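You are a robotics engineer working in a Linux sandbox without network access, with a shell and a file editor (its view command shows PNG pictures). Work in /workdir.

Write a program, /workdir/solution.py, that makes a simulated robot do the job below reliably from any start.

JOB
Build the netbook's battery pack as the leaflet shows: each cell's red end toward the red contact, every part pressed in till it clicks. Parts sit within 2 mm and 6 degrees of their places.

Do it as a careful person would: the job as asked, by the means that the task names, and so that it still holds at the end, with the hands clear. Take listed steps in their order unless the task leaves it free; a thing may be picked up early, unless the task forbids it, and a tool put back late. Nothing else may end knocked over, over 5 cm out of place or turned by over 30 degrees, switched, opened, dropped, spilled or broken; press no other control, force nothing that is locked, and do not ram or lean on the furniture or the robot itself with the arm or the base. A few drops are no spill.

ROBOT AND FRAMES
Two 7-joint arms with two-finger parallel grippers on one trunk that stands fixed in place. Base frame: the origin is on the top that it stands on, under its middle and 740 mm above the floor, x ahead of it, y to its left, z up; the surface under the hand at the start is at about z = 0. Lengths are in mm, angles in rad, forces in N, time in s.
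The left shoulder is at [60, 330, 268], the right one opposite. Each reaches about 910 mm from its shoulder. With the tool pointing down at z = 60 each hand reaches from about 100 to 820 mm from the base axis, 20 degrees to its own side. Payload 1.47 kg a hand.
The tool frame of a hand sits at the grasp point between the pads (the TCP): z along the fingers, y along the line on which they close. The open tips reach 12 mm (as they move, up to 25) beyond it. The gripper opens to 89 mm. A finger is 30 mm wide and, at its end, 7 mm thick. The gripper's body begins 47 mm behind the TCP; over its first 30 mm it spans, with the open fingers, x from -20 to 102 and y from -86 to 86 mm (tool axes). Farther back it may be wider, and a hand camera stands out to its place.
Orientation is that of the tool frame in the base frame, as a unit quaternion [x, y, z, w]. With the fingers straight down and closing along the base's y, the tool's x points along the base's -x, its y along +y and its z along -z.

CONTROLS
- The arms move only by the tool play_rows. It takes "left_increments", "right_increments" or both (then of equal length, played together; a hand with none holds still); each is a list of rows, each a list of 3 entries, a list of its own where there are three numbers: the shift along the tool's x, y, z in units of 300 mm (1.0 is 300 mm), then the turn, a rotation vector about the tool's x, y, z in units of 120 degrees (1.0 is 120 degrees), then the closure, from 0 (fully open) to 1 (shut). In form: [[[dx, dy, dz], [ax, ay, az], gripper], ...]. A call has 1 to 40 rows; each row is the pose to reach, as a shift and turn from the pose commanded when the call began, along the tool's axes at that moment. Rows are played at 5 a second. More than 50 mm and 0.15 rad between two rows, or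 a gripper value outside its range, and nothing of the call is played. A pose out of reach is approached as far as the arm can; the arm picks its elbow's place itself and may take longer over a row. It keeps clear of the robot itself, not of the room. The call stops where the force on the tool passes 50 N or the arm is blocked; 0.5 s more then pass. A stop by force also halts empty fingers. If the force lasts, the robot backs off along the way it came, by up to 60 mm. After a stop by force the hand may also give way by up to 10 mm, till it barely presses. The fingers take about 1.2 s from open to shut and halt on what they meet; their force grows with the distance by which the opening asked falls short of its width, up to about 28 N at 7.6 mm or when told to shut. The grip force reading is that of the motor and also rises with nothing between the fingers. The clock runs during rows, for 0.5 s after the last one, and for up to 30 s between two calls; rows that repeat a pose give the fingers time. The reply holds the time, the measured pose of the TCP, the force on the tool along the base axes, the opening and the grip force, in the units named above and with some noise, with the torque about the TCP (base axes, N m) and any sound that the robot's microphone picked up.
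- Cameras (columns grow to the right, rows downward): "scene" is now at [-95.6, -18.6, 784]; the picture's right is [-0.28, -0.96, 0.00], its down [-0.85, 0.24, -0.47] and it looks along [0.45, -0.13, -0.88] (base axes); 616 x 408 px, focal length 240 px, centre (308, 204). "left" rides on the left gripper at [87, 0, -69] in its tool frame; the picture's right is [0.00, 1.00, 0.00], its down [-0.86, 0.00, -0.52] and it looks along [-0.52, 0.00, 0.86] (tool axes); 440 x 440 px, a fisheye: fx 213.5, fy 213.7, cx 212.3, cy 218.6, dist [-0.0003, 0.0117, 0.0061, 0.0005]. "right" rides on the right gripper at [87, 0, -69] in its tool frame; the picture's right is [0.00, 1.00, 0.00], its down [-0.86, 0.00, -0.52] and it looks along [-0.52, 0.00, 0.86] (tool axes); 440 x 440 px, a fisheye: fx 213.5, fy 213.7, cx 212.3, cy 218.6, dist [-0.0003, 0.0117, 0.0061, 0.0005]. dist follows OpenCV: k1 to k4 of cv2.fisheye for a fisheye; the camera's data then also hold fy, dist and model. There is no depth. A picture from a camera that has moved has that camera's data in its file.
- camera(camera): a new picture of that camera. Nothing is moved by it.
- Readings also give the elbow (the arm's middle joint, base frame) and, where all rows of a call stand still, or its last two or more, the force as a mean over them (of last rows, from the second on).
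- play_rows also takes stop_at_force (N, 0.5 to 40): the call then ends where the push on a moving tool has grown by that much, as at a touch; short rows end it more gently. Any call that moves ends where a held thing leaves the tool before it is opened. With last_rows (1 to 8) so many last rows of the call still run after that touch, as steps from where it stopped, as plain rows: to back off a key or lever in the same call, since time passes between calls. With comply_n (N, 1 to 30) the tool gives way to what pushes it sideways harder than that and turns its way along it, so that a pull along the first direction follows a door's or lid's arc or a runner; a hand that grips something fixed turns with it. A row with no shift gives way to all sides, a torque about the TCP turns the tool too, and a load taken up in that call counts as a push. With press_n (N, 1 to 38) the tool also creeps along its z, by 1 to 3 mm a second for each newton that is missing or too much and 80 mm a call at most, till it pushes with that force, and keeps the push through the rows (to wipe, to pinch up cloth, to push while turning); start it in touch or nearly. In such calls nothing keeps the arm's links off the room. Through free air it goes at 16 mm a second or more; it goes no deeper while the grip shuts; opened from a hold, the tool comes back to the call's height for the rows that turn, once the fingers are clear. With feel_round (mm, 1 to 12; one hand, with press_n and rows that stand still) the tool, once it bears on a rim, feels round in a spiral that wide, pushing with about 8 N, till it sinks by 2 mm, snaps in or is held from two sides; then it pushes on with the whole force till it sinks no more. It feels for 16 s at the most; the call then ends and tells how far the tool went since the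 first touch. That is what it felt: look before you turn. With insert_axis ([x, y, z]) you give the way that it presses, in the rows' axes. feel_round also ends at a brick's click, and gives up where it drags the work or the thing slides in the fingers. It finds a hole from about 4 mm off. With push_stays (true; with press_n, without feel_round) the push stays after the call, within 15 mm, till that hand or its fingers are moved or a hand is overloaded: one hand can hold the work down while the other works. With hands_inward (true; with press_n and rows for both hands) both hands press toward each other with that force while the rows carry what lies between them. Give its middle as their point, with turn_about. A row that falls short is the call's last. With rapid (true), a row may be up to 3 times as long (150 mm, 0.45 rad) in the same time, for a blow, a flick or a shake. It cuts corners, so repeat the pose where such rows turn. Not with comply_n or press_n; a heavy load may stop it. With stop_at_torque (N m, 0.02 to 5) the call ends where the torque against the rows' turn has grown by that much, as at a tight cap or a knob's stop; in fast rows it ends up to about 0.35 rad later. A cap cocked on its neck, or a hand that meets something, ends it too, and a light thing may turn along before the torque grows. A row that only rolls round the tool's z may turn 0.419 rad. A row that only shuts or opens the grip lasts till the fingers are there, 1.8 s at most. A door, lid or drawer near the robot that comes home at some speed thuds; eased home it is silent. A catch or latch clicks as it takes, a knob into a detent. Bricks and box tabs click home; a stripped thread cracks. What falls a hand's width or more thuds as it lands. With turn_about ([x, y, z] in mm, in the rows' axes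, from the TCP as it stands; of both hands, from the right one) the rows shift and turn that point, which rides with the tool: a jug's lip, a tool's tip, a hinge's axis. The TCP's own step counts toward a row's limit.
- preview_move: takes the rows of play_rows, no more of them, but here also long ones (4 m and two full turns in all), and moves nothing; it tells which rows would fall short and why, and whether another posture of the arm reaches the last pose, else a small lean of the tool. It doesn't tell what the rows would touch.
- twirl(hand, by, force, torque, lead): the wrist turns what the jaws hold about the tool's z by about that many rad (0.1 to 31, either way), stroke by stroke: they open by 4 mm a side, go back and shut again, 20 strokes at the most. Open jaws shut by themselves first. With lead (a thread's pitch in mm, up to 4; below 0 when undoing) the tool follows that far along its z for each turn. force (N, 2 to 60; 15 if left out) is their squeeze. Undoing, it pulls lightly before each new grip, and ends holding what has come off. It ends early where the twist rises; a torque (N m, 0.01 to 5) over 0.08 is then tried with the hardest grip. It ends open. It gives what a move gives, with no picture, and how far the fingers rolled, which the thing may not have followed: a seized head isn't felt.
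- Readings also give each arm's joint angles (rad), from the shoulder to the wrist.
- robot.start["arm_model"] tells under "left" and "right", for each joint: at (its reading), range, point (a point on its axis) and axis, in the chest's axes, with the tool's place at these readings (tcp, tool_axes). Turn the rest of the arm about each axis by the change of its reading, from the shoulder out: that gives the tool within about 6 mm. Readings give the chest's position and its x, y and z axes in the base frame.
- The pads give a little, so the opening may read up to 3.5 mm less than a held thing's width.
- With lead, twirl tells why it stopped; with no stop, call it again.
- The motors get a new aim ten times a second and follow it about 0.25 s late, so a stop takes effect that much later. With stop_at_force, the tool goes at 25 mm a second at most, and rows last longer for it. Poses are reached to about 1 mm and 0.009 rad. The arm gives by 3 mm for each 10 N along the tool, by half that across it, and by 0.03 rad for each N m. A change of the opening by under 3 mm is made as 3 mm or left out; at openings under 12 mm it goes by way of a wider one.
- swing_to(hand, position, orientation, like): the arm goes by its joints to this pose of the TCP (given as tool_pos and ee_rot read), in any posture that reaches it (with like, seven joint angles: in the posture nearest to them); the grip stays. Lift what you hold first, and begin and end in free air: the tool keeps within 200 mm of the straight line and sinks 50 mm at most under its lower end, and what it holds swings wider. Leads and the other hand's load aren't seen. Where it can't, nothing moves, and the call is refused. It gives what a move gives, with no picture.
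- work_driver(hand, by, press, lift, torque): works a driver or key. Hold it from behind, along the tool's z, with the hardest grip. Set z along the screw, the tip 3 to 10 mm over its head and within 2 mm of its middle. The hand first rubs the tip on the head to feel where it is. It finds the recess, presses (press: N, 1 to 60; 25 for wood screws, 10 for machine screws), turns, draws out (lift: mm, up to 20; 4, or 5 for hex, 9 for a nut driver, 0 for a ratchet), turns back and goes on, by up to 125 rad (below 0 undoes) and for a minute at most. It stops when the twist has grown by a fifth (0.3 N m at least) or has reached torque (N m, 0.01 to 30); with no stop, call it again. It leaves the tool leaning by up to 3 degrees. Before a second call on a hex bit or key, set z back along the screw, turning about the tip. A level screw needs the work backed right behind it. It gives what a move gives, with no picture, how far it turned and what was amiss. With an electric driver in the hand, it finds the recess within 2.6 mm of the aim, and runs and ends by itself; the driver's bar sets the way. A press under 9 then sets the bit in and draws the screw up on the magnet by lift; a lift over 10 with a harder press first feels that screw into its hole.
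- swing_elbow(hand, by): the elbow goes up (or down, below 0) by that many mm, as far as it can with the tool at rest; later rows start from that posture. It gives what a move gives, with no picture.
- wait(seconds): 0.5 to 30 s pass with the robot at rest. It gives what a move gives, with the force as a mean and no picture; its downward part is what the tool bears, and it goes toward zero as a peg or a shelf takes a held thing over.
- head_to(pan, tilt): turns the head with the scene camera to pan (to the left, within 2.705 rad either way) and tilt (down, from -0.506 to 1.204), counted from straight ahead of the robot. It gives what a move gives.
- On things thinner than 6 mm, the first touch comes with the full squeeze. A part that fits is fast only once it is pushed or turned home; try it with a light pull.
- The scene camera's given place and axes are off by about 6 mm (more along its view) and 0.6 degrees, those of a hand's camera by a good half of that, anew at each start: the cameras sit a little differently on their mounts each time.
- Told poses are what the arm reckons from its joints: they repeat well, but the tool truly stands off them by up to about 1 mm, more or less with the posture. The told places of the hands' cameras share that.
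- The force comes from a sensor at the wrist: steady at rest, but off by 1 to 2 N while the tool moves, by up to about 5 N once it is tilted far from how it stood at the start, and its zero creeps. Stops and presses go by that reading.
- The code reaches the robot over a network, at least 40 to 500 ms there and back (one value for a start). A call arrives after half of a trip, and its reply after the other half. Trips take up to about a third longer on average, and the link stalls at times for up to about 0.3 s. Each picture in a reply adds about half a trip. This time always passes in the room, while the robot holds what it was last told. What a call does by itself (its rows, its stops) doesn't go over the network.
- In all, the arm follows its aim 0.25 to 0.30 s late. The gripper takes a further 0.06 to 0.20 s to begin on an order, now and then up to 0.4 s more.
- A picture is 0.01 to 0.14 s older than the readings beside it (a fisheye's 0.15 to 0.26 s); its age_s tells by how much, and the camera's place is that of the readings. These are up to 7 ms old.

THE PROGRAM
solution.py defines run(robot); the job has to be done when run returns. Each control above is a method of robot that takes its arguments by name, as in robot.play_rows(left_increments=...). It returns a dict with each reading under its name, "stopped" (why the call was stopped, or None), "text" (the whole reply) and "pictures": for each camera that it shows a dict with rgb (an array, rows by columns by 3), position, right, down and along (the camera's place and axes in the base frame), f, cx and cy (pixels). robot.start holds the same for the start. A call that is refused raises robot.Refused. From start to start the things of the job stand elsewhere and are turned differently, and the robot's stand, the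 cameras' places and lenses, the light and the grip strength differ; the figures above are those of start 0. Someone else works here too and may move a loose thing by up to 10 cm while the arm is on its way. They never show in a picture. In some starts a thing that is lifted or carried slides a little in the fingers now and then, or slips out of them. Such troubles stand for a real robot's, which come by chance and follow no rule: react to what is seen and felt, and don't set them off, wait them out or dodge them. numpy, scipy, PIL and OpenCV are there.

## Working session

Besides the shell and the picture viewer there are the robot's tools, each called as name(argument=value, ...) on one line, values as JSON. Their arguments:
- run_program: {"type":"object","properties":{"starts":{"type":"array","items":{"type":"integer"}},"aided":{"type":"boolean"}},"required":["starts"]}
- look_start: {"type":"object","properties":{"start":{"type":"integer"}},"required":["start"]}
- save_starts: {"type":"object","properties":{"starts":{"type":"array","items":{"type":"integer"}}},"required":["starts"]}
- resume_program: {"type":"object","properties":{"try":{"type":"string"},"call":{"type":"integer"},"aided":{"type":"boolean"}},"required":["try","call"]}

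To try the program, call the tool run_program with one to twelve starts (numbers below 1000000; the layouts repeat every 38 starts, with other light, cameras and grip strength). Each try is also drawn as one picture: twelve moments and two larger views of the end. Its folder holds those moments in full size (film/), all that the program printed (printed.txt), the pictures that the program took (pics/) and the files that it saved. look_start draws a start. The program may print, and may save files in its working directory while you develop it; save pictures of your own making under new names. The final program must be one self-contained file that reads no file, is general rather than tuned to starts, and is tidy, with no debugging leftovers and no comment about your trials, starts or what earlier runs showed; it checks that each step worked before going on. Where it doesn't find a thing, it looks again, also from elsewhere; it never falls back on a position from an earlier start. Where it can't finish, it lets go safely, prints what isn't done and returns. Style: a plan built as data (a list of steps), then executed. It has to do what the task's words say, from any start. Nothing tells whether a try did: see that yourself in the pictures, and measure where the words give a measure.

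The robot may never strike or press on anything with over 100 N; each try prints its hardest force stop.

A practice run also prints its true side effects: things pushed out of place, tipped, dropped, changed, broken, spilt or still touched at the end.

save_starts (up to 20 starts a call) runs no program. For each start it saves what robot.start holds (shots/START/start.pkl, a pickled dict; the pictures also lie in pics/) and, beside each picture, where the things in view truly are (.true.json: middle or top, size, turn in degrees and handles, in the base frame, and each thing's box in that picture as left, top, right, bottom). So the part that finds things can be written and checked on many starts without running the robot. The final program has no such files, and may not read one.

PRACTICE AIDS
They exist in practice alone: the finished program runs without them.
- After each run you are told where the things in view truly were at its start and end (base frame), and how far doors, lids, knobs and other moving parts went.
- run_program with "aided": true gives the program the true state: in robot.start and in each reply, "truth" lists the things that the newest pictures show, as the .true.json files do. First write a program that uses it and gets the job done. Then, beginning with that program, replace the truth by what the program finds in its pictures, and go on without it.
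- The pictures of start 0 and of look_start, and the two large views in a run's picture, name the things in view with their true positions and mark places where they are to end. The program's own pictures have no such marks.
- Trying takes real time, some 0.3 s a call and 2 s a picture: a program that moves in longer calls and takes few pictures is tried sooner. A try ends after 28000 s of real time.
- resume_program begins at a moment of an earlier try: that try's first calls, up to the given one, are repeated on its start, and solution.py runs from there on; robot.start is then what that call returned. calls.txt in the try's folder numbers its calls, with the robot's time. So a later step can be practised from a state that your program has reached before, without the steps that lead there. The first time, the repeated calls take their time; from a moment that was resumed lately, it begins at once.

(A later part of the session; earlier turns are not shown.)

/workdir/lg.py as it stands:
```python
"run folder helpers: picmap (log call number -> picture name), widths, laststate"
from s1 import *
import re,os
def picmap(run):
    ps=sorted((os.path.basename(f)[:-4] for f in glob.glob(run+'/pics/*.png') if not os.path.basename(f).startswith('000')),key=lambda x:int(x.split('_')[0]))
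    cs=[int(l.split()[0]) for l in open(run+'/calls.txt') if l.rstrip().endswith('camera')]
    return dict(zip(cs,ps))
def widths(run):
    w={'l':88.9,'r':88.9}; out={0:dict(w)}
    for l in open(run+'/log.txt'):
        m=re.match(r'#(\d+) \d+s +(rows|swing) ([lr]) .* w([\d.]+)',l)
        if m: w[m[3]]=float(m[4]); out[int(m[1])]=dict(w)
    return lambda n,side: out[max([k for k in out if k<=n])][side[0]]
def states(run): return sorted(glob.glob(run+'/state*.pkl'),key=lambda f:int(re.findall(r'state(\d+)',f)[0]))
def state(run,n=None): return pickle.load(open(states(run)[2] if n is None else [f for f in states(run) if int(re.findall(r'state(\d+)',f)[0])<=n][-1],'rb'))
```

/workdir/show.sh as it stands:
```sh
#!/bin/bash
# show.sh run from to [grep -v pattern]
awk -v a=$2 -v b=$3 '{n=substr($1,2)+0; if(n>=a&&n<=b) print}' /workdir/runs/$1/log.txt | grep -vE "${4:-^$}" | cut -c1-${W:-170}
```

```bash
cd /workdir; ls runs/042_start180 | grep -v -E '^(ov|state|find)' ; cat runs/042_start180/printed.txt | tail -8; grep -h "^#288" runs/042_start180/log.txt | cut -c100-400; grep -l "force on the tool pass\|the force on the tool was\|force on the to" runs/0{39,42,31}*/log.txt | wc -l; grep -h "feel None.*stopped in" runs/0{26,31,39,42}*/log.txt | cut -c1-220 | head -20
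```

```text
calls.txt
film
film.png
log.txt
pics
printed.txt
shots.pkl
solution.py
right link: pressed in
left back cell: pressed in
middle back cell: pressed in
right back cell: pressed in
left front cell: pressed in
middle front cell: pressed in
right front cell: pressed in
lid: pressed in
0.7, -0.4, 2.5] w0.0 stopped in row 1 (right hand): the force on the tool passed  heard: snap
31
#64 136s    rows l n6 d[0.0, -0.3, -45.0] a[-0.0, -0.0, 0.0] feel None -> [491.1, 206.7, 81.5] F[0.1, -0.2, 0.0] w0.0 stopped in row 6 (left hand): the held thing left the tool; 
#647 1123s    rows l n1 d[0.2, -0.2, 1.5] a[-0.1, 0.1, 0.0] feel None -> [326.5, -45.8, 56.8] F[0.9, -0.5, 0.5] w0.0 stopped in row 1 (left hand): the force on the tool passed i heard: snap
#485 924s    rows r n6 d[-0.0, -0.4, -45.0] a[-0.0, 0.0, -0.0] feel None -> [479.8, -384.8, 76.1] F[-0.2, 0.1, -0.1] w0.0 stopped in row 5 (right hand): the held thing left the tool;
#791 1626s    rows r n6 d[1.1, 9.0, -44.1] a[0.0, 0.0, 0.0] feel None -> [301.5, 3.9, 94.0] F[-1.0, -1.1, 0.1] w0.0 stopped in row 6 (right hand): the held thing left the tool;
#717 1177s    rows r n1 d[-0.4, -0.5, 1.5] a[0.2, -0.1, 0.1] feel None -> [327.0, -118.2, 57.0] F[0.0, 0.1, 0.6] w8.3 stopped in row 1 (right hand): the force on the tool passed  heard: snap
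#228 374s    rows l n1 d[-0.0, 0.5, 1.5] a[-0.0, -0.0, 0.2] feel None -> [335.5, 105.6, 57.5] F[-0.6, -1.0, 1.0] w0.0 stopped in row 1 (left hand): the force on the tool passed i heard: snap
#273 465s    rows l n1 d[0.0, 0.0, 0.0] a[0.0, 0.0, -0.0] feel None -> [187.9, -25.7, 41.8] F[-0.8, 0.5, 1.3] w0.0 stopped in row 1 (left hand): the held thing left the tool; 
#64 134s    rows l n6 d[-11.6, -0.5, -43.5] a[-0.0, 0.0, 0.0] feel None -> [348.2, 285.8, 87.2] F[-0.1, -0.1, 0.3] w0.0 stopped in row 6 (left hand): the held thing left the tool; 
#403 643s    rows l n1 d[0.0, 0.0, 0.0] a[-0.0, -0.0, -0.0] feel None -> [452.7, 240.7, 42.1] F[0.3, 0.0, 0.3] w0.0 stopped in row 1 (left hand): the held thing left the tool; 
#421 671s    rows l n1 d[0.0, 0.0, 0.0] a[0.0, -0.0, -0.0] feel None -> [455.8, 235.1, 42.0] F[-0.3, 0.2, 0.0] w0.0 stopped in row 1 (left hand): the force on the tool passed i
#288 480s    rows r n1 d[-0.6, 1.5, 1.5] a[-0.2, -0.0, -0.2] feel None -> [335.6, -145.6, 57.5] F[-0.7, -0.4, 2.5] w0.0 stopped in row 1 (right hand): the force on the tool passed  heard: snap
#293 491s    rows l n6 d[0.3, -0.6, -45.0] a[0.0, 0.0, -0.0] feel None -> [455.2, 302.5, 81.7] F[0.1, -0.6, -0.6] w27.6 stopped in row 6 (left hand): the held thing left the tool; 
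#629 1036s    rows r n6 d[0.1, 11.4, -43.5] a[0.0, 0.0, -0.0] feel None -> [241.1, -134.6, 84.1] F[-0.8, -0.1, -0.4] w0.0 stopped in row 6 (right hand): the held thing left the tool;
#62 138s    rows l n6 d[0.2, -0.9, -45.0] a[0.0, 0.0, 0.0] feel None -> [453.6, 276.9, 75.3] F[-0.1, 0.2, 0.0] w0.0 stopped in row 6 (left hand): the held thing left the tool; 
#688 1189s    rows r n6 d[0.4, 11.7, -43.4] a[0.0, 0.0, 0.0] feel None -> [379.2, -270.9, 88.3] F[1.0, 0.4, 0.2] w0.0 stopped in row 6 (right hand): the held thing left the tool;
```

```bash
cd /workdir; cat src/30_vision.py
```

```text
# ------------------------------------------------------------------------------------ seeing

SURE = 0.25     # how clearly a mark has to show before it is relied on
MAT = np.array([60., 95., 72.])
COLOURS = {     # how like each colour a pixel is, from its warmth, its greenness and its lightness
    'green': lambda warm, green, light: ramp(green, 0.03, 0.1) * ramp(warm, 0.15, 0.05),
    'grey': lambda warm, green, light: ramp(np.hypot(green, warm / 2), 0.11, 0.05) * ramp(light, 50, 130),
    'white': lambda warm, green, light: ramp(np.hypot(green, warm / 3), 0.12, 0.07) * ramp(light, 60, 200),
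    'light': lambda warm, green, light: np.log(light),
    'black': lambda warm, green, light: ramp(green, 0.11, 0.05) * ramp(light, 110, 45),
    'red': lambda warm, green, light: ramp(warm, 0.12, 0.3) * ramp(green, -0.04, -0.12),
    'yellow': lambda warm, green, light: ramp(warm, 0.11, 0.23) * ramp(green, 0, 0.05),
    'blue': lambda warm, green, light: ramp(warm, -0.14, -0.3) * ramp(green, -0.14, -0.09),
    'cell': lambda warm, green, light: ramp(green, 0, -0.11),
    'lacquer': lambda warm, green, light: ramp(green, 0.15, 0.2) * ramp(warm, 0.08, 0.03),
    'circuit': lambda warm, green, light: cv2.morphologyEx(
        ramp(green - 0.7 * warm, 0.155, 0.125) * ramp(green, 0.04, 0.075) * ramp(warm, 0.1, 0.05),
        cv2.MORPH_OPEN, np.ones((3, 3))),
}


@dataclass(eq=False)
class Guess:
    """A pose known only roughly, to within `slack` (mm along, then degrees about its own axes).

    If it is the pose of something that can be seen, `shape` and `blind` are those of its kind."""
    pose: np.ndarray
    slack: tuple
    shape: dict = None
    blind: tuple = ()

    def __post_init__(self):
        self.prior = self.pose


class Shot:
    """A picture, and the place from which it was taken."""

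    def __init__(self, picture, told, mount, cover):
        self.picture, self.told, self.mount, self.cover = picture, told, mount, cover
        self.wobble = Guess(np.eye(4), (0.4, 0.4, 0.4, 0.1, 0.1, 0.1))
        rgb = picture['rgb'].astype(np.float32)
        red, green, blue = rgb.transpose(2, 0, 1)
        mat = rgb[(green > 1.25 * red) & (green > 1.1 * blue) & (green > 30)]
        self.rgb = rgb * np.float32(MAT / np.median(mat, 0) if len(mat) > 1000 else 1)
        red, green, blue = cv2.GaussianBlur(self.rgb, (0, 0), 0.6).transpose(2, 0, 1)
        total = red + green + blue + 6
        self.tones = (red - blue) / total, (green - (red + blue) / 2) / total, total / 3
        self.maps = {}

    @property
    def camera(self):
        return self.told @ self.mount.pose @ self.wobble.pose

    def likeness(self, colour):
        if colour not in self.maps:
            self.maps[colour] = COLOURS[colour](*self.tones).astype(np.float32)
        return self.maps[colour]

    def project(self, points):
        lens, local = self.picture, carry(inv(self.camera), points)
        if 'dist' in lens:
            angle = np.arctan2(norm(local[..., :2], axis=-1), local[..., 2])[..., None]
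            flat = unit(local[..., :2]) * angle * np.polyval([*lens['dist'][::-1], 1], angle ** 2)
        else:
            flat = local[..., :2] / np.maximum(local[..., 2:], 1)
        return flat * (lens['f'], lens.get('fy', lens['f'])) + (lens['cx'], lens['cy'])

    def sees(self, points, cover=()):
        pixels, size = self.project(points), np.array(self.rgb.shape[1::-1])
        seen = ((pixels > 5) & (pixels < size - 6)).all(-1)
        if 'dist' in self.picture:
            seen &= norm(pixels - size / 2, axis=-1) < 0.5 * size[0]
        seen[seen] = ~crosses(points[seen], place(self.camera), np.array([*self.cover, *cover]))
        return seen

    @staticmethod
    def sample(image, pixels):
        return cv2.remap(image, pixels.astype(np.float32), None, cv2.INTER_LINEAR, borderMode=cv2.BORDER_REPLICATE)

    def outline(self, body, colour, cover):
        """Points on the visible outline of a body's pieces of one colour, each with the direction that leads out."""
        eye, points, normals, cones = place(self.camera), [np.zeros((0, 3))], [np.zeros((0, 3))], []
        blind = [body.pose @ b for b in body.blind]
        for piece in body.shape[colour]:
            vertices = np.vstack([carry(body.pose, piece), eye])
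            if blind and crosses(vertices[:-1], eye, np.array(blind)).all():
                continue
            hull = ConvexHull(vertices)
            facing = (hull.simplices == len(piece)).any(1)
            cones.append(hull.equations[facing])
            for (a, b, _), plane in zip(vertices[np.sort(hull.simplices[facing])], cones[-1]):
                count = int(min(norm(b - a) / 2, 40)) + 1
                points.append(a + np.outer((np.arange(count) + 0.5) / count, b - a))
                normals.append(np.tile(plane[:3], (count, 1)))
        points, normals = np.vstack(points), np.vstack(normals)
        beside = points + 1.5 * normals
        free = self.sees(beside, cover) & self.sees(points, [*cover, *blind])
        for cone in cones:
            free &= (beside @ cone[:, :3].T + cone[:, 3]).max(1) > 0
        return points[free], normals[free]

    def edges(self, colour, points, normals, reach):
        """How far (mm) outward of each point the colour ends, how clear that edge is, and a pixel's size there."""
        pixels = self.project(points)
        way = self.project(points + normals) - pixels
        grain = 1 / norm(way, axis=1)
        span = int(2 * (reach / np.median(grain) + 1))
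        steps = np.arange(-span - 6, span + 7) / 2
        line = pixels[:, None] + unit(way)[:, None] * steps[:, None]
        like, rgb = self.sample(self.likeness(colour), line), self.sample(self.rgb, line)
        fall = cv2.filter2D(like, -1, np.array([[1, 1, 1, 1, 1, 0, 0, 0, -1, -1, -1, -1, -1]]) / 5)[:, 6:-6]
        change = cv2.filter2D(rgb, -1, np.array([[1, 2, 2, 0, -2, -2, -1]]) / 5)[:, 6:-6]
        if colour not in ('grey', 'black'):     # a change of shade alone counts for little
            hue = unit(np.einsum('nt,ntc->nc', like, rgb))[:, None]
            change = change - 0.85 * hue * (change * hue).sum(-1, keepdims=True)
        change = norm(change, axis=-1)
        steps, rows = steps[6:-6], np.arange(len(points))
        score = np.maximum(fall, 0) * np.sqrt(change) * np.exp(-(2 * steps / span) ** 2)
        close = abs(steps - steps[score.argmax(1), None]) <= 1.5
        peak = np.maximum(change * close - 0.7 * (change * close).max(1, keepdims=True), 0) + 1e-6 * close
        return peak @ steps / peak.sum(1) * grain, np.maximum(fall[rows, score.argmax(1)], 0), grain


def adjust(bodies, shots, cover, reaches=(5, 3, 1.5, 1, 1), lenses=()):
    """Moves the bodies and the `lenses` till the outlines lie on the edges in the pictures."""
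    guesses = [*bodies, *lenses]
    slots = {guess: slice(6 * i, 6 * i + 6) for i, guess in enumerate(guesses)}
    stiffness = np.concatenate([np.r_[g.slack[:3], radians(g.slack[3:])] for g in guesses]) ** -2.
    for reach in reaches:
        matrix = np.diag(stiffness)
        pull = stiffness * np.concatenate([offset(np.eye(4), inv(g.pose) @ g.prior) for g in guesses])
        for body, colour, shot in ((b, c, s) for b in bodies for c in b.shape for s in shots):
            points, normals = shot.outline(body, colour, cover)
            if len(points) < 3:
                continue
            miss, clear, grain = shot.edges(colour, points, normals, reach)
            rates = np.zeros((len(points), len(pull)))
            for guess, at in ((body, body.pose), (shot.mount, shot.camera), (shot.wobble, shot.camera)):
                if guess in slots:
                    way = normals @ at[:3, :3] * (1 if guess is body else -1)
                    rates[:, slots[guess]] = np.hstack([way, np.cross(carry(inv(at), points), way)])
            weights = clear ** 2 / grain ** 2 / (1 + (miss / (0.4 * reach * np.maximum(1, grain))) ** 2)
            matrix += rates.T * weights @ rates
            pull += rates.T * weights @ miss
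        step = np.linalg.solve(matrix, pull)
        for guess, slot in slots.items():
            guess.pose = guess.pose @ pose(*step[slot].reshape(2, 3))


def support(body, shots, cover):
    """How well the pictures bear out a body's outline, from 0 to 1."""
    total, weight = 0., 5.
    for colour, shot in itertools.product(body.shape, shots):
        points, normals = shot.outline(body, colour, cover)
        if len(points) >= 3:
            miss, clear, grain = shot.edges(colour, points, normals, 1.5)
            total += (clear / (1 + (miss / grain) ** 2) / grain).sum()
            weight += (1 / grain).sum()
    return total / weight


def rectangles(view, size, band, turns):
    """For each pixel of a view, how well a rectangle fits there, and at which of the turns it fits best."""
    half = int(norm(size) / 2 + band) + 1
    along, across = np.mgrid[-half:half + 1, -half:half + 1]
    scores = []
    for turn in radians(turns):
        depth = np.minimum(size[0] / 2 - abs(along * np.cos(turn) + across * np.sin(turn)),
                           size[1] / 2 - abs(across * np.cos(turn) - along * np.sin(turn)))
        inside, outside = (depth > 0) & (depth < band), (depth < 0) & (depth > -band)
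        scores.append(cv2.filter2D(view, -1, np.float32(inside / inside.sum() - outside / outside.sum())))
    return np.max(scores, 0), turns[np.argmax(scores, 0)]


def told_place(picture):
    return frame(picture['right'], picture['along'], picture['position'])


def find_board(picture):
    """The work board's pose, roughly, or None."""
    shot = Shot(picture, told_place(picture), Guess(np.eye(4), ()), [])
    points = dots(np.arange(-50, 800, 5), np.arange(-800, 800, 5), [BOARD_TOP]).reshape(170, 320, 3)
    view = shot.sample(shot.likeness('green'), shot.project(points))
    scores, turns = rectangles(view, 2 * BOARD.diagonal()[:2] / 5, 5, np.arange(-20, 21, 2))
    best = np.unravel_index(scores.argmax(), scores.shape)
    return pose(points[best] * (1, 1, 0)) @ spin(Z, turns[best]) if scores[best] > 0.2 else None


def sightings(kind, colour, shot, ground, region, cover):
    """Yields (score, place, turn) for what may be a part of this kind, within a region (x0, x1, y0, y1)."""
    length, width, height = sorted(kind.size, reverse=True)
    grain = 1.5 if width < 30 else 3
    xs, ys = (np.arange(low - length / 2, high + length / 2, grain) for low, high in np.reshape(region, (2, 2)))
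    points = np.stack(np.meshgrid(xs, ys, 0., indexing='ij'), -1)[:, :, 0]
    points[..., 2] = ground(points) + (height / 2 if kind is CELL else height)
    coarse = points[::3, ::3]
    steep = unit(place(shot.camera) - coarse)[..., 2] > 0.55
    steep[steep] = shot.sees(coarse[steep], cover)
    if not steep.any():
        return []
    seen = steep.repeat(3, 0).repeat(3, 1)[:len(xs), :len(ys)]
    window = np.ix_(seen.any(1), seen.any(0))
    points, seen = points[window], seen[window]
    view = shot.sample(shot.likeness(colour), shot.project(points)) * np.float32(seen)
    scores, turns = rectangles(view, np.array([length, width]) / grain, 7 / grain if kind is CIRCUIT else 4.5 / grain,
                               np.arange(0, 180, min(12, 600 / length)))
    peaks = (scores == cv2.dilate(scores, np.ones((9, 9)))) & (scores > 0.2)
    return zip(scores[peaks], points[peaks], turns[peaks])


def views_of(spot, shots):
    """The nearest few of the pictures that show a spot from above."""
    views = [shot for shot in shots if unit(place(shot.camera) - spot)[2] > 0.55 and shot.sees(spot[None])[0]]
    return sorted(views, key=lambda shot: norm(place(shot.camera) - spot))[:4]


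def near(spot, boxes):
    return boxes[norm(place(boxes) - spot, axis=1) < 250]


def rests(kind, spot, turn, eye, levels):
    """The ways in which a part may rest that was seen at this spot, with these levels round it: lying, standing or leaning."""
    lying, height, ground = spin(X, 90) if kind.thin else np.eye(4), min(kind.size), levels[0]
    ways = [(lying, level + height / 2, (5, 0.3, 5, 0.7, 10, 0.7) if kind.thin else (5, 5, 0.3, 0.7, 0.7, 10))
            for level in dict.fromkeys(levels.round(1))]
    if kind.thin:
        ways.append((np.eye(4), ground + kind.size[2] / 2, (5, 5, 0.3, 0.7, 0.7, 10)))
    leans = [*spin(X, [0] if kind is CELL else [0, 35, -35]), *spin(Y, np.array([900, -900]) / kind.size[0])]
    ways += [(lean @ lying, (ground + BOARD_TOP + height) / 2 + rise, (5, 5, 5, 0.1 if kind is CELL else 20, 20, 20))
             for rise in (0, 9) for lean in leans]
    sight = (spot - eye) / (spot[2] - eye[2])
    return [(pose(eye + sight * (z - eye[2])) @ spin(Z, turn) @ way, slack) for way, z, slack in ways]


def props(kind, spot, shots, cover):
    """Yields the ways in which a short part may be propped up near a spot: along the lump of its colour there."""
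    if kind.size[0] > 100:
        return
    steps = np.arange(-54, 55, 3)
    points = spot * (1, 1, 0) + dots(steps, steps, range(1, 60, 3)).reshape(len(steps), len(steps), -1, 3)
    votes = np.zeros(points.shape[:3])
    for shot in views_of(spot, shots):
        pixels = shot.project(points).reshape(len(steps), -1, 2)
        like = shot.sample(shot.likeness(next(iter(kind.shape))), pixels).reshape(votes.shape)
        votes[like > 0.3] += like[like > 0.3] * shot.sees(points[like > 0.3], near(spot, cover))
    solid = votes > max(1.1, 0.6 * votes.max())
    labels = ndimage.label(ndimage.binary_dilation(solid), np.ones((3, 3, 3)))[0]
    if solid.sum() > 15:
        lump = points[solid & (labels == np.bincount(labels[solid]).argmax())]
        axes = np.linalg.eigh(np.cov(lump.T))[1]
        for roll in spin(X, [0, 45, 90, 135] if kind.thin else [0]):
            yield frame(axes[:, 2], axes[:, 1], lump.mean(0)) @ roll, (8, 8, 8, 0.1 if kind is CELL else 25, 25, 25)


def berths(kind, bench):
    """The poses that a part has in the holders that are made for it."""
    if kind is CELL:
        return [(bench.board @ pose((*c[:2, 3], 26)) @ spin(Z, 90), (4, 0.5, 0.3, 0.1, 1, 1)) for c in CRADLES]
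    return [(bench.board @ pose((*h[:2, 3], 24.5)) @ spin(Z, turn + 90 * (h[1, 1] > h[0, 0])), (1, 1, 0.3, 3, 1, 2))
            for h in HOLDERS if abs(2 * h.diagonal()[:2].max() - kind.size[0] - 7) < 2 for turn in (0, 180)]


def orient(kind, at, shots, cover):
    """The pose of a part, turned round if its mark says so, and how sure that is (0 to 1)."""
    mark = kind.mark
    if not mark:
        return at, 0.

    def share(way, shot, points, measure=np.mean):
        points = carry(way, points)
        seen = shot.sees(points, [*cover, *(way @ b for b in mark.screen)])
        likes = shot.sample(shot.likeness(mark.colour), shot.project(points)[None])[0]
        return measure(likes[seen]) if seen.sum() > 1 else np.nan

    def contrast(way, shot):
        foil = 0 if mark.foil is None else share(way, shot, mark.foil, partial(np.quantile, q=0.7))
        return share(way, shot, mark.points) - foil

    shots = [shot for shot in shots if not kind.thin or abs(unit(place(shot.camera - at)) @ at[:3, 1]) > 0.3]
    ways, shares = [at, *at @ mark.flips], []
    for way in ways:
        likes = [contrast(way, shot) for shot in shots]
        shares.append(np.mean([like for like in likes if not np.isnan(like)] or 0.4))
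    sure = np.ptp(np.sort(shares)[-2:])
    return ways[np.argmax(shares)] if sure > SURE * (kind is CIRCUIT) else at, sure


def sag(at, shot):
    """How far (mm) a contact's metal strip lies below the middle of its face; it is 0.25 mm nearer to the foot.

    It is 0 where this cannot be told, for want of the green mat on both sides of the contact."""
    face, steps, middles = 2.1 * np.sign(carry(inv(at), place(shot.camera))[1]), np.arange(-2, 2.01, 0.1), []
    beside = carry(at, dots(range(-18, 19), [face], (-12, 12)))
    if shot.sample(shot.likeness('green'), shot.project(beside)[None]).mean() < 0.75:
        return 0.
    for half, xs, tint in ((9.3, np.arange(-18, 18.1, 0.5), (1, -0.7, 0)),      # the mat has none of this tint
                           (4.35, np.r_[-16.5:-14:0.5, -6:6:0.5, 14.5:17:0.5], (0, 0, 1))):
        lines = [carry(at, dots(xs, [face], side * (half + steps))).reshape(len(xs), -1, 3) for side in (1, -1)]
        fall = -np.gradient([shot.sample(shot.rgb, shot.project(line)).mean(0) @ tint for line in lines], axis=1)
        fall *= np.sign(fall.sum())
        peak = np.maximum(fall - 0.3 * fall.max(1, keepdims=True), 0) + 1e-9
        middles.append(np.subtract(*(peak @ steps / peak.sum(1))) / 2)
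    return middles[0] - middles[1]


def fit(kind, start, slack, shots, bench, cover):
    """A part fitted to the pictures from a rough pose, and how well they bear it out."""
    views, cover = views_of(place(start), shots), near(place(start), cover)
    guess = kind.guess(orient(kind, start, views, cover)[0], slack)
    adjust([guess], views, cover, (6, 4, 3, 2, 1))
    thing, score = Thing(kind, orient(kind, guess.pose, views, cover)[0]), support(guess, views, cover)
    if not kind.mark:           # the rim of an empty holder looks like a contact's metal strip
        score = min(score, 2 * support(Guess(guess.pose, (), dict([*kind.shape.items()][:1])), views, cover))
    if max(slack[:3]) <= 4:     # it is in a berth, where the protection board shows little but its dark faces
        score *= 1.8 if kind is CIRCUIT else 1
    else:                       # it should rest on something, and not be inside it
        gaps = np.array([clearance(thing.box[None], under, 5) for under in (*(bench.board @ ROOM[:2])[:, None], cover)])
        score *= 1 - 0.3 * ramp(gaps.min(), -1.5, -5)
        if min(slack[:3]) > 1:
            score *= 0.95 - 0.04 * np.sort(abs(gaps))[:2].sum()
    return score, thing


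def find(kind, shots, bench, region, known, count=1, starts=(), seats=()):
    """The parts of a kind that the pictures show in a region, apart from the `known` things: (support, thing)."""
    cover = bench.clutter([t for t in bench.things if t not in known])
    tall = [*bench.furniture()[2:], *(t.box for t in known)]
    if kind is LID and not any(t.seated for t in known):    # the empty shell looks like the lid
        tall.append(bench.shell @ block((60, 234, 110)))
    ground = partial(bench.ground, things=[t for t in known if t.kind is not kind])
    colours = list(kind.shape)[:2 if kind is CIRCUIT else 1]
    seen = [(*s, shot) for shot in shots for colour in colours for s in sightings(kind, colour, shot, ground, region, tall)]
    tries = [[(start, (5, 5, 5, 0.1 if kind is CELL else 10, 10, 10))] for start in starts]
    tries += [[(seat @ pose(Z), (1.5, 1, 1.5, 0.1 if kind is CELL else 3, 2, 1))] for seat in seats]
    tries += [[b] for b in berths(kind, bench) if (np.reshape(region, (2, 2)) - b[0][:2, 3:]).prod(1).max() < 0]
    spots = []      # the clearest ones; those on top of other things count for less
    for _, spot, turn, shot in sorted(seen, key=lambda s: -s[0] / (1 + (ground(s[1]) > bench.ground(s[1])))):
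        if len(spots) < 2 * count + 2 and all(norm(spot - other) > 8 for other in spots):
            spots.append(spot)
            levels = ground(spot + dots((0, 7, -7), (0, 7, -7), [0]))
            tries.append(itertools.chain(rests(kind, spot, turn, place(shot.camera), levels), props(kind, spot, shots, cover)))
    found = []
    for ways in tries:
        for number, (start, slack) in enumerate(ways):
            if number > 1 and len(distinct([f for f in found if f[0] > 0.6], known)) >= count:
                break
            found.append(fit(kind, start, slack, shots, bench, cover))
    return distinct([f for f in found if f[0] > 0.2], known)[:count]


def distinct(found, known):
    """Those of the (support, thing) pairs that overlap neither a better one nor a known thing, the best first."""
    best = []
    for score, thing in sorted(found, key=lambda f: -f[0]):
        if all(clearance(thing.box[None], other.box[None]) > -3 for other in [*known, *(b[1] for b in best)]):
            best.append((score, thing))
    return best


def calibrate(shots, board):
    """Finds the cameras' places on the hands from their pictures of the fixtures; gives the board's pose."""
    mounts = list({shot.mount: 0 for shot in shots})
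    guess = Guess(board, (20, 20, 0.01, 0.01, 0.01, 2), {'green': tops([BOARD])})
    adjust([guess], shots, (), (35, 25, 15, 10, 6, 4), mounts)
    guess.shape['grey'] = tops([*NEST_MIDDLE @ TRAY, *NEST, *HOLDERS])
    adjust([guess], shots, (), (6, 4, 3, 2), mounts)
    adjust([guess], shots, (), (1.5, 1, 1), mounts + [shot.wobble for shot in shots])
    return guess.pose, support(guess, shots, ())


def find_leaflet(shots, board):
    """The pose of the leaflet, which stands somewhere behind the work board."""
    guesses = [Guess(board @ pose((175, y, 0)), (10, 30, 0.01, 0.01, 0.01, 2), {'white': [corners(LEAF)]})
               for y in range(-90, 91, 30)]
    for guess in guesses:
        adjust([guess], shots, (), (20, 12, 8, 4, 2))
    return max(guesses, key=lambda guess: support(guess, shots, ())).pose
```

```bash
cd /workdir; cat > st3.py <<'E'
import glob,re,collections,numpy as np
S=collections.defaultdict(list)
for f in sorted(glob.glob('runs/0[34][0-9]_*/log.txt')):
    step='';prev=None;ctx=''
    for l in open(f):
        m=re.search(r'===== (.*) cpu',l)
        if m: step=m.group(1)
        m=re.match(r'#\d+ \d+s (\w+) (left|right)',l)
        if m: ctx=m.group(1)
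        m=re.search(r'rows .* F\[([-\d., ]+)\]',l)
        if m:
            F=eval(m.group(1))
            if 'snap' in l: S[(step.split()[-1],ctx)].append((prev[2],'passed' in l,f[5:-8],l.split()[0]))
            prev=F
for k,v in sorted(S.items()):
    a=np.array([x[0] for x in v]); print(k,len(v),np.round(np.quantile(a,[0,.25,.5,.75,.95,1]),1),[(x[0],x[2],x[3]) for x in v if x[1]])
E
python3 st3.py; grep -h "force on the tool passed" runs/0{31,39,42}*/log.txt | wc -l;  grep "force on the tool passed" runs/0{31,39,42}*/log.txt | cut -c1-150
```

```text
('board', 'insert') 3 [0.  0.2 0.3 1.6 2.6 2.9] []
('board', 'push') 29 [-0.1  5.3  7.9  9.4 11.9 12.3] []
('cell', 'push') 168 [-1.6  0.3  1.8  9.7 15.2 17.8] []
('connector', 'push') 31 [ 6.3 11.3 15.2 18.8 21.2 21.4] []
('contact', 'push') 62 [-0.4  5.3  7.4  9.7 11.6 12.8] [(8.5, '031_start115', '#228'), (10.0, '042_start180', '#288')]
('lid', 'push') 27 [10.8 16.  17.9 20.2 22.5 24.8] []
('link', 'insert') 5 [-0.7 -0.1  0.3  0.3  0.5  0.6] []
('link', 'push') 57 [ 0.   6.7  8.4 11.1 12.7 40.7] []
3
runs/031_start115/log.txt:#228 374s    rows l n1 d[-0.0, 0.5, 1.5] a[-0.0, -0.0, 0.2] feel None -> [335.5, 105.6, 57.5] F[-0.6, -1.0, 1.0] w0.0 stoppe
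runs/039_start166/log.txt:#421 671s    rows l n1 d[0.0, 0.0, 0.0] a[0.0, -0.0, -0.0] feel None -> [455.8, 235.1, 42.0] F[-0.3, 0.2, 0.0] w0.0 stopped 
runs/042_start180/log.txt:#288 480s    rows r n1 d[-0.6, 1.5, 1.5] a[-0.2, -0.0, -0.2] feel None -> [335.6, -145.6, 57.5] F[-0.7, -0.4, 2.5] w0.0 stop
```

```bash
cd /workdir; grep -h "gauge sup" runs/0{39,42}_*/log.txt | python3 -c "
import sys,re,numpy as np
rows=[]
for l in sys.stdin:
    s=eval(re.search(r'sup (\[.*?\])',l).group(1)); m=eval(re.search(r'moved (\[.*?\])',l).group(1)); rows.append((s,m,l))
print(len(rows))
for s,m,l in rows:
    if max(map(abs,m[3:]))>7 or max(s)<0.27: print(l[:130].rstrip())
"; grep -c . /dev/null; for r in 042_start178 042_start179; do grep -n "SETBACK" runs/$r/log.txt | cut -c1-120; done
```

```text
759
#209 376s   gauge sup [0.12, 0.24] moved [-0.2, 0.4, 1.1, 0.1, -0.5, 0.0] err[-0.1, -0.3, -0.1] true yaw-90.0 tilt2 body[0.0, 0.0,
#209 376s   gauge sup [0.12, 0.24] moved [-0.1, 0.4, 0.7, 0.2, -0.7, 0.1] err[-0.3, -0.4, -0.5] true yaw-90.0 tilt2 body[0.0, 0.0,
#329 557s   gauge sup [0.25, 0.25] moved [0.0, -0.2, 0.1, -1.9, -0.5, -0.2] err[-0.5, -0.6, 0.3] true yaw89.0 tilt45 lens[-0.0, -0
#205 350s   gauge sup [0.22, 0.06] moved [0.1, 4.0, -1.1, -11.0, 0.3, -0.1] err[0.2, 3.5, 1.6] true yaw89.0 tilt45 lens[-0.2, -0.0
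#219 408s   gauge sup [0.26, 0.23] moved [-0.2, -0.3, -0.5, -0.1, 0.1, -0.1] err[-0.1, 0.1, 0.2] true yaw-90.0 tilt1 body[-0.1, 0.
#207 380s   gauge sup [0.25, 0.24] moved [-0.5, -0.1, 0.5, 0.1, 0.1, -0.1] err[0.1, 0.4, 0.3] true yaw-90.0 tilt0 body[-0.0, -0.1,
#207 380s   gauge sup [0.25, 0.23] moved [-0.4, -0.1, 0.4, 0.1, 0.4, -0.0] err[0.1, 0.3, 0.1] true yaw-90.0 tilt0 body[-0.0, -0.1,
#129 250s   gauge sup [0.15, 0.13] moved [0.0, 0.0, 0.1, -0.1, -0.1, -0.0] err[0.4, -0.2, 1.2] true yaw-61.0 tilt45 lens[0.0, 0.0,
#129 250s   gauge sup [0.15, 0.13] moved [0.0, 0.0, 0.0, 0.1, -0.1, -0.0] err[0.4, -0.2, 1.2] true yaw-61.0 tilt45 lens[-0.0, -0.0
#224 400s   gauge sup [0.19, 0.25] moved [0.0, -0.2, 0.2, -5.6, -0.4, 0.7] err[1.1, 0.3, 0.5] true yaw-30.0 tilt45 lens[-0.0, -0.0
#145 258s   gauge sup [0.26, 0.12] moved [0.0, 0.5, 0.4, 0.2, -0.0, -0.0] err[0.0, -0.1, 0.6] true yaw90.0 tilt45 lens[0.0, -0.0,
#211 349s   gauge sup [0.25, 0.24] moved [-0.0, 2.5, -2.8, -27.8, -0.4, -0.1] err[-0.1, 3.1, -0.0] true yaw90.0 tilt45 lens[0.1, 0
#298 479s   gauge sup [0.18, 0.26] moved [-0.0, -1.0, -1.9, -3.5, 0.1, 0.3] err[0.0, 0.3, -2.6] true yaw90.0 tilt45 lens[0.0, 0.0,
#298 479s   gauge sup [0.18, 0.26] moved [-0.0, -1.0, -1.1, -4.2, 0.0, 0.2] err[0.0, -0.3, -2.0] true yaw90.0 tilt45 lens[0.0, 0.4
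#198 336s   gauge sup [0.19, 0.25] moved [0.1, 1.7, -0.7, -23.7, 0.3, -0.2] err[-0.4, 1.3, 0.7] true yaw91.0 tilt45 lens[-0.1, 0.0
#198 336s   gauge sup [0.21, 0.28] moved [0.1, 0.8, 0.0, -25.6, 0.3, -0.1] err[-0.4, 0.2, 0.5] true yaw91.0 tilt45 lens[-0.1, -0.0
#242 406s   gauge sup [0.23, 0.26] moved [0.8, -0.0, 0.6, 0.3, 0.7, -0.2] err[0.6, -0.0, -0.1] true yaw-90.0 tilt0 body[0.2, 0.0,
#215 387s   gauge sup [0.18, 0.26] moved [-0.6, 0.3, 0.2, -0.2, -0.7, -0.2] err[-0.7, -0.5, 1.0] true yaw-90.0 tilt1 body[-0.0, 0.
#215 387s   gauge sup [0.19, 0.25] moved [-0.3, 0.3, 0.1, -0.1, -0.8, -0.2] err[-1.0, -0.5, 0.9] true yaw-90.0 tilt1 body[-0.0, 0.
#131 256s   gauge sup [0.16, 0.08] moved [-0.0, 0.3, 0.4, -0.3, 0.0, -0.0] err[0.3, 0.5, 0.7] true yaw90.0 tilt38 lens[0.0, 0.0, -
#131 256s   gauge sup [0.18, 0.07] moved [-0.0, 0.2, 0.3, -0.6, 0.0, 0.0] err[0.4, 0.5, 0.5] true yaw90.0 tilt38 lens[0.0, -0.1, 0
#292 522s   gauge sup [0.19, 0.22] moved [-0.4, 0.4, -1.0, 0.1, 0.1, -0.0] err[0.4, -0.2, 0.1] true yaw-90.0 tilt1 body[0.1, 0.1,
#292 522s   gauge sup [0.18, 0.23] moved [-0.2, 0.3, -0.7, -0.0, 0.4, -0.1] err[0.2, -0.1, 0.5] true yaw-90.0 tilt1 body[0.0, 0.1,
#226 404s   gauge sup [0.21, 0.26] moved [-0.4, 0.0, 0.7, 0.0, -1.0, 0.5] err[-0.1, 0.0, 0.2] true yaw90.0 tilt2 body[0.1, -0.1, 0
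#226 404s   gauge sup [0.21, 0.26] moved [-0.2, 0.0, 0.6, -0.0, -0.7, 0.5] err[0.0, -0.0, -0.0] true yaw90.0 tilt2 body[0.1, -0.1,
#128 279s   gauge sup [0.51, 0.07] moved [0.0, 2.5, -0.1, -22.5, -0.1, -0.2] err[-1.7, -0.0, 1.8] true yaw90.0 tilt53 lens[-0.0, 0
#128 279s   gauge sup [0.51, 0.07] moved [0.0, 0.2, -0.1, -8.0, 0.0, -0.1] err[-0.2, -0.0, 0.0] true yaw90.0 tilt53 lens[-0.0, -0.
#199 401s   gauge sup [0.19, 0.19] moved [-0.1, -4.9, 2.7, -23.7, 0.3, -0.6] err[-5.4, 0.7, -0.9] true yaw-1.0 tilt45 lens[0.0, 0.
#212 425s   gauge sup [0.05, 0.25] moved [0.5, 0.2, -0.8, -0.0, 0.4, -0.2] err[0.0, -0.1, 0.3] true yaw-90.0 tilt0 body[0.0, 0.0,
0
214:#211 349s SETBACK hand_over the black contact leaves the other hand no room
202:#198 336s SETBACK hand_over the black contact leaves the other hand no room
806:#754 1207s SETBACK press the cell did not click
```

```bash
cd /workdir; ./show.sh 042_start179 718 775 'swing|park' | cut -c1-190
```

```text
#718 1161s   find cell 0.73 [231.7, 64.4, 20.6] x[0.02, 1.0, -0.0] z[0.0, 0.0, 1.0] err[-0.3, -1.6, -0.4] true yaw89.0 tilt13 1s
#718 1161s pick left 
#719 1166s    rows l n1 d[-0.0, 0.0, 0.0] a[-0.0, 0.0, 0.0] feel None -> [279.5, 41.9, 88.2] F[1.9, 0.5, 1.7] w27.9 
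#722 1168s   pick sup [0.88, 0.82, 0.77] moved [-0.2, 0.3, -0.1, -0.1, 0.3, -0.2] err[-0.6, -1.8, -0.4] true yaw89.0 tilt13 lens[0.1, 0.0, -0.1, -0.0, 0.0, 0.0] lens[-0.5
#722 1168s close_on left w18.0 gap5 cost0.3 tool [0.0, -5.8, 21.6] x[1.0, 0.0, 0.0] z[0.0, 0.26, -0.97]
#723 1170s    rows l n1 d[-0.0, -0.2, 19.9] a[-0.0, -0.3, 0.3] feel 6 -> [242.2, 64.6, 61.2] F[1.7, 0.6, 2.0] w27.9 
#724 1171s    rows l n4 d[-0.4, 0.2, 19.6] a[-0.1, 0.1, 0.1] feel 4 -> [238.0, 64.1, 42.8] F[1.5, 0.8, 1.8] w27.9 
#725 1173s    rows l n1 d[0.0, 0.0, 0.0] a[-0.0, 0.0, 0.0] feel None -> [238.0, 64.2, 42.8] F[1.3, 0.8, 1.9] w18.5 
#726 1175s    rows l n6 d[-0.3, -11.8, -43.4] a[-0.0, -0.0, -0.0] feel None -> [237.6, 63.6, 87.9] F[1.8, 0.5, 1.2] w18.5 
#726 1175s ===== right front cell cpu 328
#726 1175s insert left 
#734 1187s   gauge sup [0.25, 0.55] moved [-3.6, -0.6, 3.9, 0.0, 6.4, 0.4] err[0.5, 3.7, 3.0] true yaw-90.0 tilt4 body[0.0, -0.0, -0.0, 0.0, 0.0, -0.0] lens[-0.2, -0.2, -
#734 1187s   orient kept 0.95
#735 1188s    rows l n2 d[1.8, 0.5, 9.7] a[0.2, 6.5, -1.3] feel 6 -> [324.3, -119.0, 64.8] F[1.3, 0.2, 1.1] w18.5 
#736 1189s    rows l n1 d[-0.3, -0.2, 0.2] a[-0.3, -0.1, -0.1] feel 6 -> [324.3, -119.1, 64.3] F[1.4, -0.2, 0.7] w18.5 
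#737 1190s    rows l n2 d[-0.9, -0.3, 4.2] a[0.3, -0.0, -0.1] feel 7 -> [324.7, -118.5, 61.3] F[0.2, 0.9, 4.1] w18.5 
#738 1191s    rows l n1 d[0.0, 0.0, 0.0] a[0.0, -0.0, -0.0] feel None -> [324.9, -118.9, 59.9] F[1.9, 0.2, 1.6] w24.0 
#738 1191s press left 
#739 1192s    rows l n2 d[0.9, -0.1, -8.7] a[-0.0, 0.0, 0.0] feel None -> [324.6, -118.5, 69.0] F[1.5, 0.5, 1.1] w24.0 
#740 1194s    rows l n1 d[0.0, 0.0, -0.0] a[0.0, 0.0, -0.0] feel None -> [324.8, -118.8, 70.1] F[1.4, 1.2, 3.9] w0.0 
#740 1194s push left 
#741 1195s    rows l n2 d[-2.3, -0.2, 6.2] a[-0.5, -6.2, 1.2] feel 6 -> [325.1, -119.6, 70.7] F[1.8, 0.3, 1.7] w0.0 stopped in row 2 (left hand): the force on the tool ch
#742 1196s    rows l n1 d[-1.4, 0.1, 3.4] a[-0.1, -1.8, 0.3] feel 6 -> [325.0, -118.5, 70.5] F[1.5, 0.5, 2.3] w0.0 stopped in row 1 (left hand): the force on the tool cha
#743 1197s    rows l n1 d[-0.8, -0.0, 3.4] a[0.0, -1.3, 0.2] feel 6 -> [325.6, -118.7, 70.6] F[0.8, 0.4, 5.8] w0.0 
#744 1198s    rows l n6 d[-2.1, 0.6, 15.4] a[-0.1, -2.3, 0.1] feel 3 -> [325.4, -118.4, 70.8] F[1.5, -0.2, 1.8] w0.0 stopped in row 2 (left hand): the force on the tool c
#745 1199s    rows l n1 d[-1.1, 0.3, 1.5] a[-0.3, -2.3, 0.2] feel None -> [325.4, -117.9, 70.5] F[1.5, -0.1, 4.4] w0.0 
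#746 1199s    rows l n1 d[-0.6, 0.3, 1.5] a[0.1, 0.4, 0.2] feel None -> [325.3, -117.8, 70.4] F[1.5, 0.4, 6.3] w0.0 
#747 1200s    rows l n1 d[-0.6, 0.2, 1.5] a[-0.1, 0.1, -0.3] feel None -> [325.5, -117.7, 70.3] F[1.6, 1.1, 8.3] w0.0 
#748 1201s    rows l n1 d[-0.6, 0.4, 1.5] a[0.3, -0.2, 0.2] feel None -> [325.2, -117.6, 70.2] F[1.7, 1.3, 11.3] w0.0 
#749 1202s    rows l n1 d[-0.5, 0.1, 1.5] a[-0.3, -0.2, -0.3] feel None -> [325.3, -117.6, 70.1] F[0.9, 2.0, 13.1] w0.0 
#750 1203s    rows l n1 d[-0.7, 0.3, 1.5] a[-0.3, -0.3, 0.2] feel None -> [325.6, -117.7, 70.2] F[0.8, 1.2, 14.0] w0.0 
#751 1204s    rows l n1 d[-0.6, 0.6, 1.5] a[0.3, -0.0, 0.2] feel None -> [325.3, -117.7, 70.1] F[1.0, 1.0, 16.6] w0.0 
#752 1204s    rows l n1 d[-0.6, 0.3, 1.5] a[-0.3, 0.0, -0.3] feel None -> [325.4, -117.6, 70.1] F[1.0, 1.7, 18.2] w0.0 
#753 1205s    rows l n1 d[-0.6, 0.4, 1.5] a[0.2, -0.0, 0.2] feel None -> [325.4, -117.5, 70.0] F[1.0, 1.3, 21.1] w0.0 
#754 1207s    rows l n5 d[6.1, -3.0, -48.5] a[0.0, 0.0, 0.0] feel None -> [325.2, -119.7, 106.0] F[1.0, -0.2, 1.2] w0.0 
#754 1207s SETBACK press the cell did not click
#754 1207s back_off 
#754 1207s ===== right front cell cpu 329
#754 1207s locate right 
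#762 1223s   find cell 0.43 [325.7, -117.3, 32.5] x[0.03, -0.94, 0.33] z[0.03, 0.33, 0.94] err[0.7, 0.7, 0.5] true yaw-89.0 tilt21 3s
#762 1223s pick right 
#763 1232s    rows r n1 d[-0.0, 0.0, 0.0] a[0.0, -0.0, 0.0] feel None -> [362.9, -146.3, 96.5] F[0.4, 1.0, 0.9] w27.9 
#766 1235s   pick sup [0.63, 0.29, 0.62] moved [0.0, -0.2, -0.1, -0.0, 0.1, -0.0] err[0.5, 0.7, 0.4] true yaw-89.0 tilt21 lens[-0.1, -0.0, -0.1, 0.0, -0.0, -0.0] lens[0.1
#766 1235s close_on right w18.0 gap5 cost7.6 tool [17.4, 0.0, 24.8] x[-0.97, 0.0, 0.26] z[-0.26, 0.0, -0.97]
#767 1236s    rows r n1 d[-0.3, -0.4, 20.0] a[-0.1, 0.1, -0.0] feel 6 -> [327.5, -124.3, 81.8] F[0.2, 1.0, 0.7] w27.9 
#768 1238s    rows r n5 d[0.4, 0.2, 20.3] a[-0.1, 0.1, -0.0] feel 4 -> [327.1, -125.4, 61.8] F[0.0, 0.7, 1.1] w27.9 
#769 1240s    rows r n1 d[0.0, -0.0, -0.0] a[-0.0, 0.0, 0.0] feel None -> [326.7, -125.7, 61.4] F[0.0, 0.8, 0.9] w18.0 
#770 1241s    rows r n6 d[-3.5, -1.9, -44.8] a[-0.0, 0.0, 0.0] feel None -> [326.7, -125.2, 106.5] F[-0.1, 0.8, 0.4] w18.0 
#770 1241s ===== right front cell cpu 344
#770 1241s insert right 
```

```bash
cd /workdir; cat rp.py off.py; ls runs/042_start179/ | grep ov07
```

```text
"exact offline replay of find: python3 rp.py run:call[:kind] ...  -> /tmp/a.png"
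from lg import *
import sys,time,functools
KINDS={k.name:k for k in (LID,CELL,CONNECTOR,LINK,RED,BLACK,CIRCUIT)}
NAMES={LID:'battery lid',CELL:'lithium cell',CONNECTOR:'blade connector',LINK:'link contact',RED:'red contact',BLACK:'black contact',CIRCUIT:'protection board'}
@functools.cache
def records(run):
    f=open(run+'/shots.pkl','rb'); R={}
    while True:
        try: r=pickle.load(f); R[r['n']]=r
        except EOFError: break
    return R,dict(zip(R,sorted((os.path.basename(f)[:-4] for f in glob.glob(run+'/pics/*.png') if not os.path.basename(f).startswith('000') and 'scene' not in f),key=lambda x:int(x.split('_')[0]))))
def getshot(run,n,mount=None):
    R,pm=records(run); r=R[n]; p=json.load(open(f'{run}/pics/{pm[n]}.json')); p['rgb']=cv2.imread(f'{run}/pics/{pm[n]}.png')[...,::-1].copy()
    s=Shot(p,r['told'],Guess(r['mount'] if mount is None else mount[0],()),r['cover']); s.n=n
    if mount is not None: s.wobble.pose=mount[1]
    return s
def case(f):
    run=os.path.dirname(f); d=pickle.load(open(f,'rb')); B=Bench(); B.board,B.shell,B.leaflet=d['board'],d['shell'],d['leaflet']
    B.things=[Thing(KINDS[n],p,s) for n,p,s,k in d['things']]; known=[t for t,x in zip(B.things,d['things']) if x[3]]; kind=KINDS[d['kind']]
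    S=[getshot(run,n,d['mounts'][n]) for n in d['shots']]; T=d['truth']; T=T['things'] if isinstance(T,dict) and 'things' in T else T
    return (kind,S,B,d['region'],known,d['count'],d['starts'],d['seats']),[t for t in T if t['name']==NAMES[kind]]
def err(t,T): return min((place(t.pose)-x['centre'] for x in T),key=norm,default=np.full(3,np.nan))
if __name__=='__main__':
    ims=[]
    for a in sys.argv[1:]:
        run,n,*k=a.split(':'); args,T=case(glob.glob(f"runs/{run.replace('_','_start')}/find{n}_{''.join(k)}*.pkl")[0]); kind,S,B=args[:3]; t0=time.time()
        f=find(*args); print(a,f'{time.time()-t0:.1f}s','true',[(x['centre'],x['yaw'],x['tilt']) for x in T][:2])
        for sc,t in f: print(f'   {sc:.2f}',place(t.pose),'x',t.pose[:3,0],'z',t.pose[:3,2],'err',err(t,T))
        c=np.array(eval(os.environ['AT']),float) if 'AT' in os.environ else place(f[0][1].pose) if f else place(args[6][0])
        V=sorted(S,key=lambda s:norm(place(s.camera)-c))[:2]
        ims+=[overlay(s,[kind.guess(t.pose,()) for _,t in f],B.clutter([t for t in B.things if t not in args[4]]),centre=c,r=float(os.environ.get('R',80)),size=400) for s in V]
    ims+=[0*ims[0]]*(-len(ims)%4 if len(ims)>4 else 0)
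    cv2.imwrite('/tmp/a.png',np.vstack([np.hstack(ims[i:i+4]) for i in range(0,len(ims),4)])[...,::-1])
"offline: builder on a kinematic robot from a saved state"
import pickle,numpy as np,time
from pack import *
from fake import Fake
np.set_printoptions(suppress=True,linewidth=200,precision=2)
KINDS={k.name:k for k in (LID,CELL,CONNECTOR,LINK,RED,BLACK,CIRCUIT)}
def load(f,arms=None):
    st=pickle.load(open(f,'rb')); fk=Fake(0); fk.start=st['start']; fk.A={n:Arm(n,fk.start,None) for n in('left','right')}
    b=Builder(fk); B=b.bench; B.board,B.shell,B.leaflet=st['board'],st['shell'],st['leaflet']; B.things=[Thing(KINDS[n],*p) for n,*p in st['things']]
    for a,(m,p),(l,h,g,k),(T,j,w) in zip(b.arms,st['mounts'],st['hold'],arms or st['arms']):
        a.mount.pose,a.mount.prior=m,p; a.load=l and Thing(KINDS[l],np.eye(4)); a.held,a.grasped,a.asked=h,g,k
        for x in (a,fk.A[a.side]): x.joints=np.array(j); x.pose=a.tcp(x.joints) if T is None else T; x.width=w
    return b
ov0712_find.jpg
ov0718_find.jpg
ov0722_pick.jpg
ov0734_gauge.jpg
ov0762_find.jpg
ov0766_pick.jpg
ov0776_gauge.jpg
ov0798_find.jpg
```

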